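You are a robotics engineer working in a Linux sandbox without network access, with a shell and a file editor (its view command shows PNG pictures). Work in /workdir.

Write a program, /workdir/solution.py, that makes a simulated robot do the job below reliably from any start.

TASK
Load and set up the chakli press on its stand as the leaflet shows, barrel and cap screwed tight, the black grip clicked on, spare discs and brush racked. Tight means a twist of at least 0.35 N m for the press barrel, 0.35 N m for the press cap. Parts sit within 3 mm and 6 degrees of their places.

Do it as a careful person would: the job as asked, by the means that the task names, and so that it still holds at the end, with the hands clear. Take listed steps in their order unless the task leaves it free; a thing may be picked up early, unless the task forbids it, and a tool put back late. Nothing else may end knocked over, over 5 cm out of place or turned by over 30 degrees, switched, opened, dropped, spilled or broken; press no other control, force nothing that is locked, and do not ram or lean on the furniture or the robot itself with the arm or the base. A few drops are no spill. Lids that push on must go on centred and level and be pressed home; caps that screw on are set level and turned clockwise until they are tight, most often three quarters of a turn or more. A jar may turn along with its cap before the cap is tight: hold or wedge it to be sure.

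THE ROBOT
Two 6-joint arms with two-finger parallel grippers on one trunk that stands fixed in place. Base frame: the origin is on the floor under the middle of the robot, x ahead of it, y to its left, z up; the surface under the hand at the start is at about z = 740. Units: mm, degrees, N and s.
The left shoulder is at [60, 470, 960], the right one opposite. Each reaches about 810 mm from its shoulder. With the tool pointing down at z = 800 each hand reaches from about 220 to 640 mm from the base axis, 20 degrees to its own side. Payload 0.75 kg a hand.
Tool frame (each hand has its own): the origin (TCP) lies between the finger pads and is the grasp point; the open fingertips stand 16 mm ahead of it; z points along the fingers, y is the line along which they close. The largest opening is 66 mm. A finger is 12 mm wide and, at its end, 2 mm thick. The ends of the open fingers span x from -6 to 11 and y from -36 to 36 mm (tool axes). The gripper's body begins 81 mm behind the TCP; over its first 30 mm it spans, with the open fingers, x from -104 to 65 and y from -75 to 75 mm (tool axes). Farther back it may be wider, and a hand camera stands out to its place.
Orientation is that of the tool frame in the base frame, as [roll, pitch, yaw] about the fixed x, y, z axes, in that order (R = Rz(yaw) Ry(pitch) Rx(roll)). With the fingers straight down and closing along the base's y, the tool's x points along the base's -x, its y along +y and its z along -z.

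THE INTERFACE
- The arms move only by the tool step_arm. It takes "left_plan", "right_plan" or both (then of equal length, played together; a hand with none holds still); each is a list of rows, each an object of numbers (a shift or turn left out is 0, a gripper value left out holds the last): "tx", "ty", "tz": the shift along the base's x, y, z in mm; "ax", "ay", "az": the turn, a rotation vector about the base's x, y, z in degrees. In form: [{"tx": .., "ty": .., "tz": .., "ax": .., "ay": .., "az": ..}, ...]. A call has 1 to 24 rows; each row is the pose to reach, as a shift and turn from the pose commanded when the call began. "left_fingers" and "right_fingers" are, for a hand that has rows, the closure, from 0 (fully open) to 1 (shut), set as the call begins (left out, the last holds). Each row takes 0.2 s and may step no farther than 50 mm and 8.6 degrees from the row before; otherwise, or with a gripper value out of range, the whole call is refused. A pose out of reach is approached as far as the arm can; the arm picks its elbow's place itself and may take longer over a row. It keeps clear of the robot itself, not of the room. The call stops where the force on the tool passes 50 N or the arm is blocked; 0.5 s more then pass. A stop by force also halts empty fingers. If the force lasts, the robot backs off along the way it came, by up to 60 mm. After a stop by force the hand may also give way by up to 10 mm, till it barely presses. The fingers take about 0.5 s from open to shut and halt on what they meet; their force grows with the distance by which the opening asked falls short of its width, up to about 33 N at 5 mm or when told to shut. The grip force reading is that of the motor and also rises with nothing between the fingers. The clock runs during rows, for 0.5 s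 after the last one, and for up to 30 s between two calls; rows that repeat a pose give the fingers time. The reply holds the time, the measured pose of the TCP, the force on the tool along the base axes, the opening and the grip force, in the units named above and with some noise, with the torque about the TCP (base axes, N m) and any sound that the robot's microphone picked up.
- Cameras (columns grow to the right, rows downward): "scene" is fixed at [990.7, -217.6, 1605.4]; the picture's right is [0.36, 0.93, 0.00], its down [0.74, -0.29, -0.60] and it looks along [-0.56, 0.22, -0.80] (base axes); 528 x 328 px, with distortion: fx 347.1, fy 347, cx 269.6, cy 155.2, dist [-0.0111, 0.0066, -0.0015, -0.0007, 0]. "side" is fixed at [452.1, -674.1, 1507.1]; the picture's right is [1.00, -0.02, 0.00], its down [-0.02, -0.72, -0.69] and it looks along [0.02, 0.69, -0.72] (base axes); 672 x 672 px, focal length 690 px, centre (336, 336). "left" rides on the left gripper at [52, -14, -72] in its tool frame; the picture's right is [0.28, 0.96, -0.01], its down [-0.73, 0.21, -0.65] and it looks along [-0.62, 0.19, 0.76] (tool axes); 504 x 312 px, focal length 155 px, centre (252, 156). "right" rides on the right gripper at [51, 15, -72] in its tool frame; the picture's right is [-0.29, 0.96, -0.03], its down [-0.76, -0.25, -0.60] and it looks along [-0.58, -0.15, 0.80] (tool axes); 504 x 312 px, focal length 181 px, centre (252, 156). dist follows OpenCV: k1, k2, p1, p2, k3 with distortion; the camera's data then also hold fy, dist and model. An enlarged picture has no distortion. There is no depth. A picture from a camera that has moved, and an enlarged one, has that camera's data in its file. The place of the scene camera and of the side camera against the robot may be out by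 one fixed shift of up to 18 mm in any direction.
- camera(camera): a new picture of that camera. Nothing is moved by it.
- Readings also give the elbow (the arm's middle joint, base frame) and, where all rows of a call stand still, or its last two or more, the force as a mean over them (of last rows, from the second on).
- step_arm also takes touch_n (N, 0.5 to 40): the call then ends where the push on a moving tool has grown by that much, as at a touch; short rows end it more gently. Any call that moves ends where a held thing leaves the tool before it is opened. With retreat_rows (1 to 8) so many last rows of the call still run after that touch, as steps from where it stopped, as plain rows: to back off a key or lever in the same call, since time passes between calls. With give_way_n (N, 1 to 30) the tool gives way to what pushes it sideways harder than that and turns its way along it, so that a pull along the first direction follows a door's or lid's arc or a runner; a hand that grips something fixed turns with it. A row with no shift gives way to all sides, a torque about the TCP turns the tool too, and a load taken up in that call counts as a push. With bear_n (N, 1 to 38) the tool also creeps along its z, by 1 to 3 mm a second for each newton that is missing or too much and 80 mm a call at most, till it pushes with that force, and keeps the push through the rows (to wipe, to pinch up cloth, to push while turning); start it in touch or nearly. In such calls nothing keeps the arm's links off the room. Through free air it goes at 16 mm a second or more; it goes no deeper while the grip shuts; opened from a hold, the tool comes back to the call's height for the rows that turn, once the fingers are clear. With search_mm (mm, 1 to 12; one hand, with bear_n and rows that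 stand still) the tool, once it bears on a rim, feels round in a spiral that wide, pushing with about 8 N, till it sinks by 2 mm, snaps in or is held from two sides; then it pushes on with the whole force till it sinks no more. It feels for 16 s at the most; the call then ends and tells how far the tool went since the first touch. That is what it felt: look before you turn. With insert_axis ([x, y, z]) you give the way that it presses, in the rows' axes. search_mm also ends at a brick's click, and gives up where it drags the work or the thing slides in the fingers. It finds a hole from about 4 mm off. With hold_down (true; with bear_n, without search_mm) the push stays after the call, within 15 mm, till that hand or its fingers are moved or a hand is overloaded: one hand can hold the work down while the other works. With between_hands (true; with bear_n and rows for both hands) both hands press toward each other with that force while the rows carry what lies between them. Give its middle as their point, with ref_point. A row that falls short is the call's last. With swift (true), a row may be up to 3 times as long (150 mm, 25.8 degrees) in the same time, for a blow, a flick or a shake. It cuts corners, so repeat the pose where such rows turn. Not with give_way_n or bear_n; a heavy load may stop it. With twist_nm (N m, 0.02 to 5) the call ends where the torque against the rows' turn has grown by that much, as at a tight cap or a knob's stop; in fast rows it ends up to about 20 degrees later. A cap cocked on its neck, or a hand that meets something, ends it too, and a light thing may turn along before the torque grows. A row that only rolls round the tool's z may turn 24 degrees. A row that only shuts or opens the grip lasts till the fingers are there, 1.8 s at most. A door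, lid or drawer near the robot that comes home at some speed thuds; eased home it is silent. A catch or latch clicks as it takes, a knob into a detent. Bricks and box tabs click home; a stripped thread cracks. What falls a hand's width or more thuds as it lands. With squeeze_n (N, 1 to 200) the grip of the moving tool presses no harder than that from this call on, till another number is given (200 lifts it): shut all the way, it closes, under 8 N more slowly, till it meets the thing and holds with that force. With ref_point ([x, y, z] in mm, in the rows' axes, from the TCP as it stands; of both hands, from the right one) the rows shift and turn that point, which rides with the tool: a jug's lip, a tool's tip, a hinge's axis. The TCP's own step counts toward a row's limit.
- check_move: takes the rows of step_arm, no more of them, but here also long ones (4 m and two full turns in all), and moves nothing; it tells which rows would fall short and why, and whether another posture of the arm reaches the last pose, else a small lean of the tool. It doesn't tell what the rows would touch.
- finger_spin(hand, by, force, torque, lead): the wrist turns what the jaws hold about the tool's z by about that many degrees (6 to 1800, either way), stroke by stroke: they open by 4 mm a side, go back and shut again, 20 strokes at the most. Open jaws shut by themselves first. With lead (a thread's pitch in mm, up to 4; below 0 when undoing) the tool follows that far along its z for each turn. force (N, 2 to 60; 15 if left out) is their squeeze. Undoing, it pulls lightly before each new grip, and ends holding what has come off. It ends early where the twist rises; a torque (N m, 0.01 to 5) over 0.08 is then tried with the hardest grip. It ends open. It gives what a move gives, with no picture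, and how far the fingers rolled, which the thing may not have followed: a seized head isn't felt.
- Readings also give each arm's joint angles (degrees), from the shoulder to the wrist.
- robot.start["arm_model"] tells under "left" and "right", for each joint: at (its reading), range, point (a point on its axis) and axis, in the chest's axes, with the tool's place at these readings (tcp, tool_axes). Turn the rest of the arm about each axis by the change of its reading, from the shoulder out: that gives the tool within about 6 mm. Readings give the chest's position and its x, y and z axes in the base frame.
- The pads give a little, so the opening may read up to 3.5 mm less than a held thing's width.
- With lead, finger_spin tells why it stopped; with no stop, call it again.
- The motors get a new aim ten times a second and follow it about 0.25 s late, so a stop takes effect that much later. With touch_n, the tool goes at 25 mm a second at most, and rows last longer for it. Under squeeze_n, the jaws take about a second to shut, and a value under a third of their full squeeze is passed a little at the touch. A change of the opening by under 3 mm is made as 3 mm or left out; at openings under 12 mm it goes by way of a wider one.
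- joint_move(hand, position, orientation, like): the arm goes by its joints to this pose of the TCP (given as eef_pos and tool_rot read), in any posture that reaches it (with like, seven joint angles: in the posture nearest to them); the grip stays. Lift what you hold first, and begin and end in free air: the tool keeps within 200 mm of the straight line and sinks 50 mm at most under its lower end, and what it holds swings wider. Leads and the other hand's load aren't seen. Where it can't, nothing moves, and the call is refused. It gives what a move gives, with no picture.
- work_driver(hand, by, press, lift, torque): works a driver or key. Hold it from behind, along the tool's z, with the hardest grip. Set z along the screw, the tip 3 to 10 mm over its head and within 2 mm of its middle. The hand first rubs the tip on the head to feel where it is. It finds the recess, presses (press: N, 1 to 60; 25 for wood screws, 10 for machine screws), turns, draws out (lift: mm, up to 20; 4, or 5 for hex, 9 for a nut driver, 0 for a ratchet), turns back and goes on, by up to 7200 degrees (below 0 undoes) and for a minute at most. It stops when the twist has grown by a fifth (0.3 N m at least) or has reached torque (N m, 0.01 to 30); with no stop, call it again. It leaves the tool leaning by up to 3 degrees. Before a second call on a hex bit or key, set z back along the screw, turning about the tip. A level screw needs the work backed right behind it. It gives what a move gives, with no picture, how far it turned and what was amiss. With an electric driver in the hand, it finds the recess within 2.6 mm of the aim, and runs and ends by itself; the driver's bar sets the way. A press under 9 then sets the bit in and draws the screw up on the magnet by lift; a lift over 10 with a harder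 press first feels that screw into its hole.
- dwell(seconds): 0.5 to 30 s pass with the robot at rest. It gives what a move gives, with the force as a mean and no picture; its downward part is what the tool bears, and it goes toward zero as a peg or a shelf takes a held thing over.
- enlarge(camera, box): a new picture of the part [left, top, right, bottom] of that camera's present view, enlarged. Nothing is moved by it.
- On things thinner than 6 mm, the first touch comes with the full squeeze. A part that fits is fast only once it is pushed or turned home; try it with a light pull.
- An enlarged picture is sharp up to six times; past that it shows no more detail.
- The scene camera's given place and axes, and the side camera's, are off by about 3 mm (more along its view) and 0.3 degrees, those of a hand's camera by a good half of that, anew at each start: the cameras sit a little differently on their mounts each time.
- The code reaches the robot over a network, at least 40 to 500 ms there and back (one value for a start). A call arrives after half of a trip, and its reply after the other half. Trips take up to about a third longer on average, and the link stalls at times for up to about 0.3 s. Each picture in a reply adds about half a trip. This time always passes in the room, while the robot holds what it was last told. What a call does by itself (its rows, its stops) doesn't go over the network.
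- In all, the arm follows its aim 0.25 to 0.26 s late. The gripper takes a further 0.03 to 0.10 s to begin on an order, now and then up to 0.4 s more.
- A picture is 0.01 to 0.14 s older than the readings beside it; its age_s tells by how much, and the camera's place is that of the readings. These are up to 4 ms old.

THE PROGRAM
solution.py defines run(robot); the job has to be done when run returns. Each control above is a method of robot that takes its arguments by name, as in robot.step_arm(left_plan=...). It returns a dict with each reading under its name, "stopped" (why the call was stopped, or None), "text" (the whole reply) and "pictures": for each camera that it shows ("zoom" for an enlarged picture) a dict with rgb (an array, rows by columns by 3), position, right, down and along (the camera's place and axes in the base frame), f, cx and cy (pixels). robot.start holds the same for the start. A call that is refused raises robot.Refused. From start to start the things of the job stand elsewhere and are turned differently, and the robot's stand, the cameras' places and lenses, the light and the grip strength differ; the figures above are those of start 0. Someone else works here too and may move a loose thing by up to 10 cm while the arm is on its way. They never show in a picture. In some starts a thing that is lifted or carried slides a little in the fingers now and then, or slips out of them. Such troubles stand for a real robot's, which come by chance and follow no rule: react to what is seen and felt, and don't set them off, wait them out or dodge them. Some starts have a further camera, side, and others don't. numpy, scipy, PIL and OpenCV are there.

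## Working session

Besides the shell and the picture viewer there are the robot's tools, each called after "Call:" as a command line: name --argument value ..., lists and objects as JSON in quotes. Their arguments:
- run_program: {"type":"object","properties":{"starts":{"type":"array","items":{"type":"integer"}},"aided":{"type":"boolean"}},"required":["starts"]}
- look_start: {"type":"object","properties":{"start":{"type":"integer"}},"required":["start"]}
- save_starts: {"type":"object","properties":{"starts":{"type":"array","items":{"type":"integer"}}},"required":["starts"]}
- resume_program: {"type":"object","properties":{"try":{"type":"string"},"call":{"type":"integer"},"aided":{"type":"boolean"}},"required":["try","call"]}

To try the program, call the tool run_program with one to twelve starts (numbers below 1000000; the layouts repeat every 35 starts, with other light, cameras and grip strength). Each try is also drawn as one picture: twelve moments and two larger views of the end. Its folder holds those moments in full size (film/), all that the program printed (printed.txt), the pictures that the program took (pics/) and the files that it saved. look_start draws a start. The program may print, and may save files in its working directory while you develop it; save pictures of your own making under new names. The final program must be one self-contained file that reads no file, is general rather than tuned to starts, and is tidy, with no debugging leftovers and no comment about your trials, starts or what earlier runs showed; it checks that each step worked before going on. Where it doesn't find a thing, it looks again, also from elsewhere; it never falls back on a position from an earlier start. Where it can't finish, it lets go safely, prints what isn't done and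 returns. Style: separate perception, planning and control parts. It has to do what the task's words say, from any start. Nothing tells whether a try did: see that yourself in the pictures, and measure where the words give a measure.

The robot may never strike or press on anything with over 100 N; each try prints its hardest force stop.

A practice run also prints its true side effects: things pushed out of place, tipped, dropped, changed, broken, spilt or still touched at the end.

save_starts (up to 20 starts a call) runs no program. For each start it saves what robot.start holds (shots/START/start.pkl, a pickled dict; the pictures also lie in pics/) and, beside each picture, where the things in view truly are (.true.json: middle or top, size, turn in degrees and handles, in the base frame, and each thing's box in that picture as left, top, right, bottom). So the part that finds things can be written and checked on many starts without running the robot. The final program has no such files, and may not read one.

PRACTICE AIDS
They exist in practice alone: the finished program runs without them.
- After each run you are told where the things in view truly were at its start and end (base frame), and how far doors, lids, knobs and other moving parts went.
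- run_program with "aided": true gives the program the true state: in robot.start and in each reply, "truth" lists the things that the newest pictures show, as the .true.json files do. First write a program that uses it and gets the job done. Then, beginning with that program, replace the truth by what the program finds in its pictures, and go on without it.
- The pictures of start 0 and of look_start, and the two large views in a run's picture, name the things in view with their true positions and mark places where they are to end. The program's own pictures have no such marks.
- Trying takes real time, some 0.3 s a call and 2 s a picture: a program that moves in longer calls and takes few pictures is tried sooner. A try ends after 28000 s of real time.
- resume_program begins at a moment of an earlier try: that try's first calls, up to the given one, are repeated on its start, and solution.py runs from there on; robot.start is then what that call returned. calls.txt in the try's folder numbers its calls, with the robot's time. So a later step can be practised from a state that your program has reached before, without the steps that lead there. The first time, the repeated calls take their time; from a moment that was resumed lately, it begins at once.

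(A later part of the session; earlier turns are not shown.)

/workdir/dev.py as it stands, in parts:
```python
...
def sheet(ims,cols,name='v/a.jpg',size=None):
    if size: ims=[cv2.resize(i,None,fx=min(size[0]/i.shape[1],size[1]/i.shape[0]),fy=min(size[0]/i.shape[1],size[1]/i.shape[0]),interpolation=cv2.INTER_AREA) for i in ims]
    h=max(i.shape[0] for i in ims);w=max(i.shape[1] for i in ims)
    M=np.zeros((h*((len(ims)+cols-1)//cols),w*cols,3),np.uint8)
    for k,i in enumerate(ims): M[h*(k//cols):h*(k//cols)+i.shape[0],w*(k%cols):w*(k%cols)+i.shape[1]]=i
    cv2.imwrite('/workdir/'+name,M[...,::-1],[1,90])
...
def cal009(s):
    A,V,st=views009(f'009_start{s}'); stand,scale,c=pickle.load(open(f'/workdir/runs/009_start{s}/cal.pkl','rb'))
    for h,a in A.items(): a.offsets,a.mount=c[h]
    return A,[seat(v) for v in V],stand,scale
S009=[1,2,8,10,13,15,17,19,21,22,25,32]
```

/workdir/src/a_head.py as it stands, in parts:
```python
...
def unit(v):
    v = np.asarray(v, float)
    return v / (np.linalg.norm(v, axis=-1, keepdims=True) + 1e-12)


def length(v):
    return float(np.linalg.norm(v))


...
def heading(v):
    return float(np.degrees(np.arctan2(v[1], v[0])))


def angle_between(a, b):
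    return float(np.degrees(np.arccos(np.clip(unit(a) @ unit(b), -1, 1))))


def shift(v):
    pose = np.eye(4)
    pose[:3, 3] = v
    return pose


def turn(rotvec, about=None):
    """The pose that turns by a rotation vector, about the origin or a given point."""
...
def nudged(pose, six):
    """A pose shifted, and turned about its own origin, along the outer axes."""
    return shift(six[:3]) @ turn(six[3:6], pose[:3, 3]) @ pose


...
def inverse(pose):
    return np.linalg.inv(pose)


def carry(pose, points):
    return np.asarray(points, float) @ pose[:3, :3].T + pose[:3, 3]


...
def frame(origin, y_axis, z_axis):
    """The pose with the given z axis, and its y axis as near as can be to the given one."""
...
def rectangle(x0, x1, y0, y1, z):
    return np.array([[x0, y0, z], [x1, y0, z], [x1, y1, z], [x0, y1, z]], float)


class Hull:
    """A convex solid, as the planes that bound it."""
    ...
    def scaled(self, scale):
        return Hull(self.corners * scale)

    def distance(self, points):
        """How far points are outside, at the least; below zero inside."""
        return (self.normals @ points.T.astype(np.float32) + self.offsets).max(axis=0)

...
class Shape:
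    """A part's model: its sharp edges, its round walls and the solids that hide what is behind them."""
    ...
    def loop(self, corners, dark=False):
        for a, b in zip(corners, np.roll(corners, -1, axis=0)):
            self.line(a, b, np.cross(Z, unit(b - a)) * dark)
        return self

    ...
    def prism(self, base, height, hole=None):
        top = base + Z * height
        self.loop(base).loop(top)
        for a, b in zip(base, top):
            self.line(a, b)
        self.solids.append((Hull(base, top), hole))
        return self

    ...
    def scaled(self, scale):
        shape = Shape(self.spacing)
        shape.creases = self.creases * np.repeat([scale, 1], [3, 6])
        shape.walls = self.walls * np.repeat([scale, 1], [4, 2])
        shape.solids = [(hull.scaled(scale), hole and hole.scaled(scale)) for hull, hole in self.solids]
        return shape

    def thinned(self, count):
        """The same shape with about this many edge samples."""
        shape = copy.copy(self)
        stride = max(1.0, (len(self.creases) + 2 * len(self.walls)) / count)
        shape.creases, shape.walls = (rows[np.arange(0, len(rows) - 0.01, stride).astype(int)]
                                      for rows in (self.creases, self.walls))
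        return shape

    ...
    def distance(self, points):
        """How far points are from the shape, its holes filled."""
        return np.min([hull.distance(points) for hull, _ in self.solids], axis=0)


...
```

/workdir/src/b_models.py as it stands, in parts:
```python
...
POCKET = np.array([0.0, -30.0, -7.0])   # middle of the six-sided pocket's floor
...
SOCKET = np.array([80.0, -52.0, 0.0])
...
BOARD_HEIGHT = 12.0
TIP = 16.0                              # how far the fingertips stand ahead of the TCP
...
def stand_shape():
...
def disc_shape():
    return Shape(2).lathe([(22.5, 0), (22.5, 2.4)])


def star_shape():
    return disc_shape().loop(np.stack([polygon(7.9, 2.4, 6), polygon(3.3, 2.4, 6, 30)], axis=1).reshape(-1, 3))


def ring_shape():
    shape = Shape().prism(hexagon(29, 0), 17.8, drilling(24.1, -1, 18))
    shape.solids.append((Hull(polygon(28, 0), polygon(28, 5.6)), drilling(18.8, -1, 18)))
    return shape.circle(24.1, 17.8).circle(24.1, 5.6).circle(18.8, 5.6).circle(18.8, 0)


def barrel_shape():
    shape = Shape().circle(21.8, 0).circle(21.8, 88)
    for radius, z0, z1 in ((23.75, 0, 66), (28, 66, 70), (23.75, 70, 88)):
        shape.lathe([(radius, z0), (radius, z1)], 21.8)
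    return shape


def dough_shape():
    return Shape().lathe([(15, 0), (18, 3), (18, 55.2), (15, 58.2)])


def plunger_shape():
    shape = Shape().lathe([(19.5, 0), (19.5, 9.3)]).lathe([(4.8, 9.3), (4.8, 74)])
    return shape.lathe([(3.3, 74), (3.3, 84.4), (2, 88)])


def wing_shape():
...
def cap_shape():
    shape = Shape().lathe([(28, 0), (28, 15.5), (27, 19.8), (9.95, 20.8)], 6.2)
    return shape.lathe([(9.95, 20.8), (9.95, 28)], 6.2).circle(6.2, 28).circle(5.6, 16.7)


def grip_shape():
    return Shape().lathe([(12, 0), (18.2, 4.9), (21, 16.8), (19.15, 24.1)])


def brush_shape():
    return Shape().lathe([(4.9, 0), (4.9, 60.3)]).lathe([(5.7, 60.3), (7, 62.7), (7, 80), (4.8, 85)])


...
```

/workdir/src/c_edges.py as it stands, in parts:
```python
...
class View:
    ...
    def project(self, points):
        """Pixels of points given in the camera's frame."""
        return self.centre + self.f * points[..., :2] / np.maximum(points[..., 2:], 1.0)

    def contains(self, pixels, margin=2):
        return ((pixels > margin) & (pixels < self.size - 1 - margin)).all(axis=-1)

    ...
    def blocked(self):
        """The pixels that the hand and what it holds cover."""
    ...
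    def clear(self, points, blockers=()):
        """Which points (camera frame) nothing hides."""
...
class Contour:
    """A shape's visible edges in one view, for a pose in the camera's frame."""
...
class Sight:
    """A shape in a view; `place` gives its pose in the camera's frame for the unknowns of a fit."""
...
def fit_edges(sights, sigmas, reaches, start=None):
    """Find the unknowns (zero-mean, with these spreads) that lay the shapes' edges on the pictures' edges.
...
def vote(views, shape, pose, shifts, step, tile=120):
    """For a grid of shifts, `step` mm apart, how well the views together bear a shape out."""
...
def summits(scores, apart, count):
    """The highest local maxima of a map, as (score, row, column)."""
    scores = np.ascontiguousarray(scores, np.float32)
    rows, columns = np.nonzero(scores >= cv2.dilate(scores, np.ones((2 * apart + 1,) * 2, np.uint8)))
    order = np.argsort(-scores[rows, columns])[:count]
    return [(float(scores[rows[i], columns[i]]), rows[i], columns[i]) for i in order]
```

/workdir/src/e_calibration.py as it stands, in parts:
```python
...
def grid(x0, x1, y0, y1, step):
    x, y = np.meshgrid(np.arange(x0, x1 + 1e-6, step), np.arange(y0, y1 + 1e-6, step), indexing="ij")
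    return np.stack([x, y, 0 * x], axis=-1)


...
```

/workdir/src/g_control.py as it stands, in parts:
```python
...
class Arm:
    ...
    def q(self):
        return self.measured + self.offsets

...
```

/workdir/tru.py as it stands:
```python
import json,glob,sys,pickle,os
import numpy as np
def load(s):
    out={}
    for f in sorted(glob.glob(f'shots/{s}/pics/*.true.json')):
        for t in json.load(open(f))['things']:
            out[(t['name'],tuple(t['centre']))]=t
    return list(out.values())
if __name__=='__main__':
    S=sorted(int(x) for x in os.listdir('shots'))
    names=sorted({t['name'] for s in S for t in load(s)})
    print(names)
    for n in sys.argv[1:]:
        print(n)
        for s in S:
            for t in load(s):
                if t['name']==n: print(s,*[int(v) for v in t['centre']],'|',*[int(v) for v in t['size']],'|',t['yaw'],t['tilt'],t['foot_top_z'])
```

View /workdir/v/a.png

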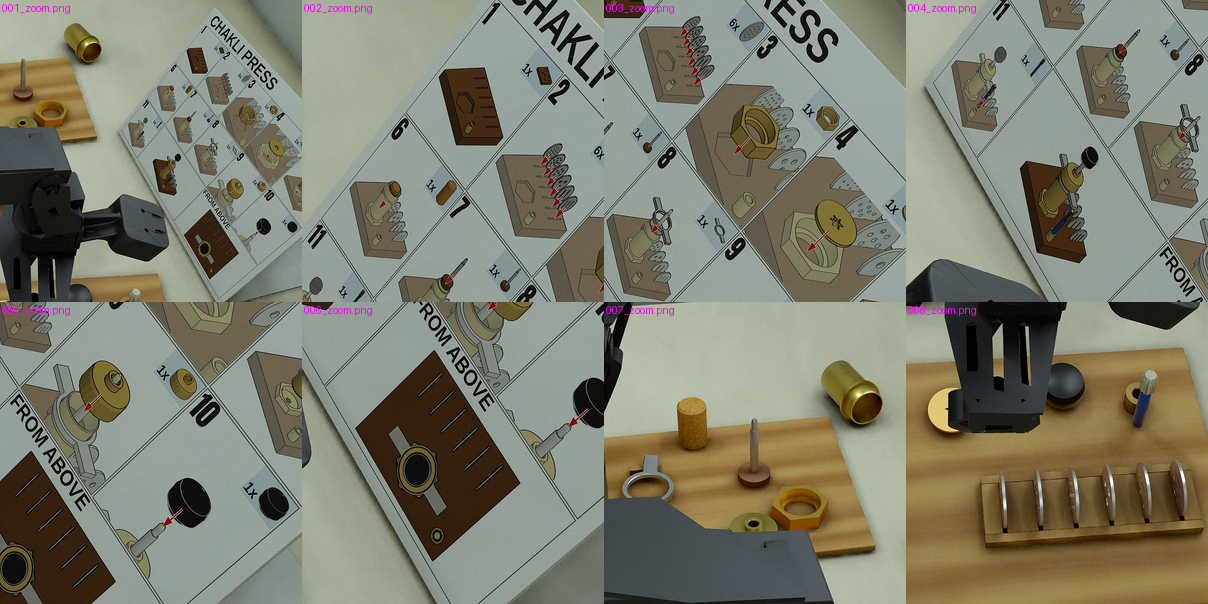

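```bash
cd /workdir && cat >> src/b_models.py <<'E'


@dataclass
class Hold:
    """A way to take a part: a spot between the pads, the line along which they close, and the way that they point."""
    spot: np.ndarray
    across: np.ndarray
    toward: np.ndarray
    width: float
    depth: float    # how far the fingertips reach past the spot
    cost: float

    def tool(self, scale):
        """The tool's pose in the part's frame."""
        return frame(self.spot * scale, self.across, self.toward) @ shift([-4, 0, self.depth - TIP])


def holds(spot, width, depth, leans, acrosses=(Y,), toward=-Z, cost=0.0):
    """Holds at one spot, leaning either way about the line along which the fingers close."""
    return [Hold(np.array(spot, float), across, carry(turn(across * lean), toward), width, depth,
                 cost + (lean / 50) ** 2)
            for across in acrosses for lean in sorted({*leans, *(-a for a in leans)})]


def level(*headings):
    return [turn(Z * a)[:3, 0] for a in headings]


@dataclass
class Kind:
    name: str
    shape: Shape
    period: float       # the least turn about its axis that leaves it the same; 0 if it is round
    reversible: bool
    rests: list         # how it may lie: (tilt of its axis, height of what it lies on)
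    holds: list
    squeeze: float = 200.0


SLIGHT, WIDE, STEEP = (0, 8, 16, 24, 32, 40), range(0, 91, 10), range(50, 91, 10)
BY_FACES = [hold for cant in (0, 5, -5) for hold in
            holds((13, 0, 1.2), 2.4, 8, [0], [Z], carry(turn(Y * cant), -X), cost=abs(cant) / 2)]
BY_RIM = holds((0, 0, 1.2), 45, 2.5, SLIGHT) + holds((0, 0, 1.2), 45, 0.5, WIDE, cost=2)
BY_WALL = [hold for out in level(45, 90, 135) for hold in holds(out * 27.4 + Z * 3, 5.2, 5, SLIGHT, [out, -out], cost=2)]

STAND = Kind("stand", stand_shape(), 360, False, [],
             holds(SOCKET + Z * 13, 19, 6, (0, 15, 30, 45), level(*range(0, 360, 20))))
DISC = Kind("spare disc", disc_shape(), 0, True, [(90, 0), (0, 0)],
            BY_FACES + holds((0, 0, 1.2), 45, 0.5, WIDE, cost=8))
RING = Kind("ring", ring_shape(), 60, False, [(0, 0)], holds((0, 0, 14), 58, 4, SLIGHT, [X]))
STAR = Kind("star disc", star_shape(), 0, True, [(0, 9), (0, 0)], BY_RIM)
BARREL = Kind("barrel", barrel_shape(), 0, False, [(86, 0), (0, 0)],
              holds((0, 0, 81), 47.5, 7, SLIGHT[:4]) + holds((0, 0, 34), 47.5, 10, STEEP))
DOUGH = Kind("dough", dough_shape(), 0, True, [(0, 0), (90, 0)], holds((0, 0, 48), 36, 6, WIDE), squeeze=4)
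PLUNGER = Kind("plunger", plunger_shape(), 0, False, [(0, 0), (102, 0)],
               holds((0, 0, 62), 9.6, 9, SLIGHT) + holds((0, 0, 42), 9.6, 5, STEEP))
WING = Kind("wing grip", wing_shape(), 180, True, [(0, 8), (0, 0)],
            holds((38, 0, 3), 16.6, 3, SLIGHT, [Y, -Y]) + BY_WALL)
CAP = Kind("cap", cap_shape(), 0, False, [(0, 0)], holds((0, 0, 10), 56, 6, SLIGHT))
GRIP = Kind("black grip", grip_shape(), 0, False, [(0, 0)], holds((0, 0, 16), 42, 8, SLIGHT))
BRUSH = Kind("brush", brush_shape(), 0, False, [(0, 0), (88, 0)],
             holds((0, 0, 72), 14, 8, SLIGHT) + holds((0, 0, 42), 9.8, 3, STEEP))
E
cat > src/f_scene.py <<'E'


# ============================================================================ perception: the things on the table

class Part:
    """One thing of the job, at the scale of this press."""

    def __init__(self, kind, scale):
        self.kind, self.name, self.scale = kind, kind.name, scale
        self.shape = kind.shape.scaled(scale)
        corners = self.shape.corners
        self.middle = (corners.min(axis=0) + corners.max(axis=0)) / 2
        self.pose = None
        self.mounted = False    # whether it rides on the stand
        turns = [turn(Z * a) for a in np.arange(0, 360, kind.period or 10)]
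        flips = [np.eye(4), turn(X * 180, self.middle)][:1 + kind.reversible]
        self.symmetries = np.array([a @ b for b in flips for a in turns])

    @property
    def centre(self):
        return carry(self.pose, self.middle)

    def resting(self, tilt=0, height=0):
        """Its pose when it lies with this tilt, its middle over the origin."""
        pose = turn(Y * tilt) @ shift(-self.middle)
        return shift(Z * (height - carry(pose, self.shape.corners)[:, 2].min())) @ pose

    def ways_to_lie(self):
        for tilt, height in self.kind.rests:
            period = (180 if self.kind.reversible else 360) if tilt else self.kind.period
            for yaw in np.arange(0, period or 1, 12):
                yield turn(Z * yaw) @ self.resting(tilt, height)

    def overlaps(self, pose, other, other_pose):
        def reaches_into(a, a_pose, b, b_pose):
            core = a.middle + 0.6 * (np.r_[a.shape.corners, [a.middle]] - a.middle)
            return b.shape.distance(carry(inverse(b_pose) @ a_pose, core)).min() < (8 if a.kind is b.kind else 0)
        return reaches_into(self, pose, other, other_pose) or reaches_into(other, other_pose, self, pose)


@dataclass
class Match:
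    """Where pictures put a part: `score` is the share of its edges that they bear out, `shown` their length."""
    pose: np.ndarray
    score: float = 0.0
    shown: float = 0.0

    @property
    def evidence(self):
        return (self.score - 0.4) * np.sqrt(self.shown)


def match(part, pose, views, sigmas, reaches, others=(), play=0.5):
    """Fit a part to pictures whose cameras may each be out by `play` mm. `others` may hide it."""
    middle = carry(pose, part.middle)

    def placed(x):
        return shift(x[:3]) @ turn(x[3:6], middle) @ pose

    def sight(number, view):
        back = inverse(view.pose)
        return Sight(view, part.shape, lambda x: shift([*x[6 + 2 * number:][:2], 0]) @ back @ placed(x),
                     [(other.shape, back @ other.pose, 0.3) for other in others])

    sights = [sight(*numbered) for numbered in enumerate(views)]
    fit = fit_edges(sights, np.r_[sigmas, [play * (len(views) > 1)] * 2 * len(views)], reaches)
    return Match(placed(fit.unknowns), fit.score, fit.counts.max() * part.shape.spacing)


def best_views(part, pose, views, count=3):
    """The views that show most of a part."""
    sparse = part.shape.thinned(60)
    shares = []
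    for view in views:
        seen_as = inverse(view.pose) @ pose
        contour = Contour(view, sparse, seen_as) if view.contains(view.project(carry(seen_as, part.middle)), -30) else ()
        shares.append(len(contour) and len(contour) / contour.total)
    return [views[i] for i in np.argsort(shares)[::-1][:count] if shares[i] > 0.5]


def search(part, views, spots, step, count):
    """The likeliest poses of a part that lies somewhere on a grid of spots."""
    sparse = part.shape.thinned(110)
    guesses = [(score, shift(spots[row, column]) @ pose) for pose in part.ways_to_lie()
               for score, row, column in summits(vote(views, sparse, pose, spots, step), 3, count)]
    tried, matches = [], []
    for _, pose in sorted(guesses, key=lambda guess: -guess[0]):
        if len(tried) < count and all(length(carry(pose - p, part.middle)) > 2.5 * step
                                      or angle_between(pose[:3, 2], p[:3, 2]) > 30 for p in tried):
            tried.append(pose)
            if chosen := best_views(part, pose, views):
                matches.append(match(part, pose, chosen, [5, 5, 4, 6, 6, 12], [7, 4, 2.5, 1.5], play=1.0))
    return matches


def find_board(views, stand, side, top):
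    """The board to one side of the stand: the corners of its top."""
    shape = Shape(5).prism(rectangle(-152, 152, -120, 120, -BOARD_HEIGHT), BOARD_HEIGHT)
    spots = grid(340, 580, -100, 100, 8) + [0, stand[1, 3] + side * 280, top]
    guesses = [(score, shift(spots[row, column]) @ turn(Z * yaw)) for yaw in range(-24, 25, 3)
               for score, row, column in summits(vote(views, shape.thinned(150), turn(Z * yaw), spots, 14, 900), 2, 1)]
    boards = []
    for _, pose in sorted(guesses, key=lambda guess: -guess[0])[:4]:
        def placed(x):
            return nudged(pose, [*x[:3], 0, 0, x[3]]) @ np.diag([1 + x[4], 1 + x[5], 1, 1])
        sights = [Sight(view, shape, lambda x, back=inverse(view.pose): back @ placed(x)) for view in views]
        fit = fit_edges(sights, [20, 20, 2, 5, 0.04, 0.04], [20, 12, 6, 3, 2])
        oddness = np.maximum(np.abs(fit.unknowns[4:]) - 0.07, 0).sum()
        boards.append((fit.score - 4 * oddness, carry(placed(fit.unknowns), shape.corners[4:])))
    return max(boards, key=lambda board: board[0])[1]
E
cat > exp/g3.py <<'E'
import sys; sys.path.insert(0,'/workdir')
from dev import *
import tru
NM={'steel press disc':DISC,'six sided press ring':RING,'brass star disc':STAR,'press barrel':BARREL,'dough roll':DOUGH,'press plunger':PLUNGER,'steel wing grip':WING,'press cap':CAP,'black palm grip':GRIP,'blue disc brush':BRUSH}
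for s in map(int,sys.argv[1:]):
    A,V,stand,scale=cal009(s); table=stand[2,3]-26*scale; SV=[v for v in V if v.tag=='survey']; T=tru.load(s); t0=time.process_time()
    B=[find_board([v for v in SV if v.arm.side==sd],stand,sd,table+12) for sd in (1,-1)]
    G=grid(240,720,-580,600,5)+Z*table
    for b in B: G[...,2]+=12*(Hull(b+Z,b-Z*20).distance(G.reshape(-1,3))<0).reshape(G.shape[:2])
    o=[];R={}
    for n,k in NM.items():
        p=Part(k,scale); M=search(p,SV,G,5,20 if k is DISC else 7); C=np.array([t['centre'] for t in T if t['name']==n])
        ok=[np.linalg.norm(C-carry(m.pose,p.middle),axis=1).min()<12 for m in M]
        g=sorted([m.score for m,k_ in zip(M,ok) if k_])[::-1][:len(C)]; b=[m.score for m,k_ in zip(M,ok) if not k_]
        o.append(f"{k.name[:5]} {min(g) if len(g)==len(C) else -len(g):.2f}/{max(b+[0]):.2f}"); R[k.name]=[(m.pose,m.score,m.shown,k_) for m,k_ in zip(M,ok)]
    pickle.dump((B,R),open(f'runs/009_start{s}/search.pkl','wb'))
    print(s,f'{time.process_time()-t0:.0f}s',*o,flush=True)
E
(python exp/g3.py 1 2 8 10 13 15 & python exp/g3.py 17 19 21 22 25 32; wait)
```

```text
17 68s spare 0.59/0.92 ring 0.79/0.38 star  0.86/0.46 barre 0.73/0.42 dough 0.78/0.39 plung 0.70/0.32 wing  0.73/0.32 cap 0.70/0.33 black 0.83/0.62 brush 0.75/0.59
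1 71s spare 0.61/0.92 ring 0.79/0.39 star  0.87/0.48 barre 0.73/0.39 dough 0.79/0.45 plung 0.69/0.37 wing  0.76/0.29 cap 0.64/0.34 black 0.82/0.63 brush 0.58/0.40
2 63s spare 0.58/0.87 ring 0.72/0.37 star  0.80/0.42 barre 0.65/0.42 dough 0.74/0.40 plung 0.60/0.29 wing  0.78/0.31 cap 0.62/0.36 black 0.77/0.40 brush 0.72/0.37
19 68s spare 0.62/0.93 ring 0.78/0.37 star  0.89/0.47 barre 0.67/0.41 dough 0.80/0.44 plung 0.73/0.33 wing  0.80/0.39 cap 0.68/0.38 black 0.80/0.67 brush 0.46/0.53
21 59s spare 0.48/0.93 ring 0.76/0.39 star  0.87/0.45 barre 0.77/0.37 dough 0.82/0.40 plung 0.74/0.32 wing  0.77/0.30 cap 0.69/0.37 black 0.81/0.56 brush 0.69/0.43
8 68s spare -5.00/0.81 ring 0.77/0.42 star  0.83/0.48 barre 0.71/0.39 dough 0.77/0.39 plung 0.67/0.29 wing  0.74/0.36 cap 0.65/0.34 black 0.83/0.45 brush 0.73/0.40
22 63s spare 0.61/0.95 ring 0.73/0.40 star  0.89/0.51 barre 0.65/0.41 dough 0.68/0.40 plung 0.59/0.33 wing  0.77/0.37 cap 0.64/0.36 black 0.85/0.46 brush 0.72/0.71
10 63s spare 0.60/0.70 ring 0.75/0.40 star  0.85/0.45 barre 0.71/0.41 dough 0.78/0.43 plung 0.62/0.31 wing  0.82/0.35 cap 0.65/0.35 black 0.85/0.44 brush 0.72/0.43
25 61s spare 0.00/0.69 ring 0.74/0.41 star  0.00/0.74 barre 0.67/0.42 dough 0.72/0.42 plung 0.69/0.30 wing  0.71/0.36 cap 0.00/0.67 black 0.00/0.75 brush 0.00/0.76
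13 70s spare 0.57/0.94 ring 0.76/0.43 star  0.88/0.51 barre 0.69/0.43 dough 0.75/0.49 plung 0.65/0.40 wing  0.75/0.36 cap 0.65/0.35 black 0.85/0.45 brush 0.69/0.44
32 62s spare 0.58/0.69 ring 0.75/0.36 star  0.84/0.48 barre 0.68/0.40 dough 0.66/0.38 plung 0.70/0.32 wing  0.73/0.29 cap 0.61/0.32 black 0.81/0.56 brush 0.71/0.41
15 64s spare 0.56/0.93 ring 0.80/0.39 star  0.86/0.48 barre 0.74/0.42 dough 0.80/0.48 plung 0.00/0.36 wing  0.69/0.36 cap 0.71/0.35 black 0.83/0.63 brush 0.66/0.49
```

```bash
cd /workdir && python -m cProfile -s cumtime exp/g3.py 19 2>&1 | grep -E "src/|[a-f]_[a-z]*\.py|method|spare" | head -28 | cut -c1-130
```

```text
19 74s spare 0.62/0.93 ring 0.78/0.37 star  0.89/0.47 barre 0.67/0.41 dough 0.80/0.44 plung 0.73/0.33 wing  0.80/0.39 cap 0.68/0.3
    523/1    0.006    0.000   75.027   75.027 {built-in method builtins.exec}
       10    0.008    0.001   72.632    7.263 f_scene.py:81(search)
      198    7.058    0.036   70.549    0.356 c_edges.py:243(vote)
    67245   26.269    0.000   58.435    0.001 c_edges.py:215(slide)
    69567    4.072    0.000   17.640    0.000 a_head.py:225(outline)
    71793    1.867    0.000   11.481    0.000 a_head.py:210(hides)
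   232449    5.487    0.000    7.029    0.000 a_head.py:136(crossing)
   865791    4.783    0.000    4.783    0.000 {method 'reduce' of 'numpy.ufunc' objects}
   202253    0.123    0.000    3.238    0.000 {method 'mean' of 'numpy.ndarray' objects}
   206121    0.911    0.000    3.164    0.000 _methods.py:117(_mean)
       91    0.172    0.002    3.128    0.034 c_edges.py:143(fit_edges)
    69433    2.903    0.000    2.903    0.000 {method 'take' of 'numpy.ndarray' objects}
   162520    2.605    0.000    2.605    0.000 c_edges.py:17(project)
     8658    1.171    0.000    2.510    0.000 c_edges.py:21(contains)
       83    0.003    0.000    2.436    0.029 f_scene.py:53(match)
     1796    0.004    0.000    2.411    0.001 c_edges.py:154(<genexpr>)
     1424    0.085    0.000    2.407    0.002 c_edges.py:174(edge_equations)
   145748    0.151    0.000    2.288    0.000 a_head.py:89(inverse)
   337325    0.166    0.000    1.758    0.000 {method 'clip' of 'numpy.ndarray' objects}
   338781    1.361    0.000    1.597    0.000 _methods.py:98(_clip)
     2322    0.140    0.000    1.561    0.001 c_edges.py:68(__init__)
        2    0.001    0.001    1.535    0.767 f_scene.py:96(find_board)
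    94372    1.322    0.000    1.341    0.000 a_head.py:93(carry)
     8658    0.012    0.000    1.338    0.000 {method 'all' of 'numpy.ndarray' objects}
     8658    0.006    0.000    1.326    0.000 _methods.py:66(_all)
    67245    0.595    0.000    1.326    0.000 c_edges.py:198(orientation_maps)
     1756    0.005    0.000    1.305    0.001 c_edges.py:127(contour)
```

```bash
cd /workdir && cat > /tmp/c.py <<'E'
import sys; sys.path.insert(0,'/workdir')
from dev import *
ims=[]
for s in (2,32,13):
    A,V,stand,scale=cal009(s); B,R=pickle.load(open(f'runs/009_start{s}/search.pkl','rb'))
    for k in (WING,STAR,BRUSH,DISC):
        p=Part(k,scale); P=max([r for r in R[k.name] if r[3]],key=lambda r:r[1])[0]; c=carry(P,p.middle)
        vs=[v for v in V if v.contains(v.project(carry(inverse(v.pose),c)),25) and v.clear(carry(inverse(v.pose),c)[None]).all()]
        v=min(vs,key=lambda v:unit(v.pose[:3,3]-c)[2]); q=carry(inverse(v.pose),c); u=v.project(q); r=int(v.f/q[2]*(45 if k is STAR else 75))
        ims.append(cv2.resize(cv2.getRectSubPix(v.rgb,(2*r,2*r),tuple(u)),(280,280),interpolation=cv2.INTER_CUBIC))
sheet(ims,4)
E
python /tmp/c.py
```

```text
(no output)
```

View /workdir/v/a.jpg

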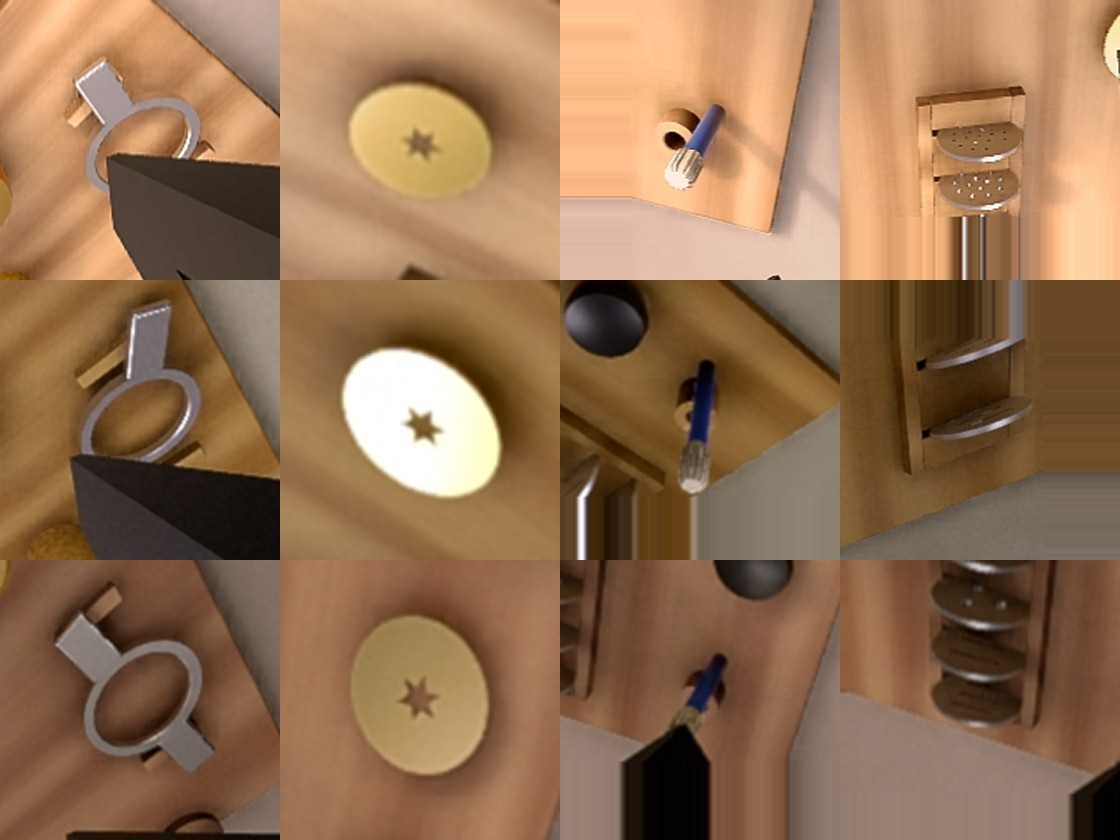

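```bash
cd /workdir && cat > /tmp/c.py <<'E'
import sys; sys.path.insert(0,'/workdir')
from dev import *
ims=[]
for s in S009:
    A,V,stand,scale=cal009(s); B,R=pickle.load(open(f'runs/009_start{s}/search.pkl','rb')); table=stand[2,3]-26*scale
    G=grid(160,760,-500,500,2.5)[::-1,::-1]+Z*(table+3); acc=np.zeros(G.shape);w=np.zeros(G.shape[:2])+1e-6
    for v in V:
        if v.tag=='fingers': continue
        u=v.project(carry(inverse(v.pose),G)).astype(np.float32); m=cv2.remap((~v.blocked()).astype(np.float32),u,None,0)*(1 if v.tag=='survey' else .05); acc+=cv2.remap(cv2.blur(v.rgb,(2,2)),u,None,1,borderMode=1)*m[...,None]; w+=m
    im=(acc/w[...,None]).astype(np.uint8); px=lambda c:np.c_[(500-c[:,1])/2.5,(760-c[:,0])/2.5].astype(np.int32)
    for b in B: cv2.polylines(im,[px(b)],True,(0,255,0))
    hull=Hull(*B,B[0]+Z*500,B[1]+Z*500,B[0]-Z*500,B[1]-Z*500); HB=[Hull(b+Z*500,b-Z*500) for b in B]
    rim=carry(stand,Shape(10).loop(rectangle(-100,100,-75,75,0)).creases[:,:3]*scale); pk=carry(stand,POCKET*scale); best=[]
    for d in grid(-250,0,-100,100,5).reshape(-1,3):
        if hull.distance(rim+d).max()<0 and min(h.distance(rim+d).min() for h in HB)>10:
            D=[length((pk+d-a.chain.shoulder)[:2]) for a in A.values()]; best.append((max(min(D)-560,0)*3+max(max(D)-600,0)+.02*length(d),d,D))
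    if best:
        _,d,D=min(best,key=lambda b:b[0]); cv2.polylines(im,[px(rim+d)],True,(255,0,0)); print(s,round(heading(stand[:,0])),pk[:2],d[:2],np.round(D),'near',[round(b[:,0].min()) for b in B])
    else: print(s,'none')
    cv2.putText(im,str(s),(3,14),0,.5,(0,255,255)); ims.append(im)
sheet(ims,3)
E
python /tmp/c.py
```

```text
1 163 [461.98 -15.03] [-65. -10.] [599. 558.] near [300, 239]
2 -75 [478.86   0.69] [-85.  20.] [560. 594.] near [275, 323]
8 97 [462.27  -2.57] [ -5. -25.] [637. 594.] near [303, 361]
10 -103 [427.4  92.2] [-40. -60.] [547. 599.] near [258, 242]
13 -7 [ 420.04 -117.29] [-65.  65.] [600. 511.] near [259, 237]
15 -1 [ 556.26 -141.94] [-130.   95.] [634. 560.] near [319, 318]
17 104 [474.62 -21.13] [-60.  -5.] [610. 568.] near [277, 304]
19 4 [457.73 -51.92] [-65.  25.] [598. 554.] near [273, 272]
21 -102 [466.93 121.02] [-105.  -65.] [513. 606.] near [265, 302]
22 none
25 -92 [ 540.98 -122.09] [-155.   40.] [641. 507.] near [342, 330]
32 -97 [426.18   3.7 ] [-30.  20.] [559. 597.] near [278, 228]
```

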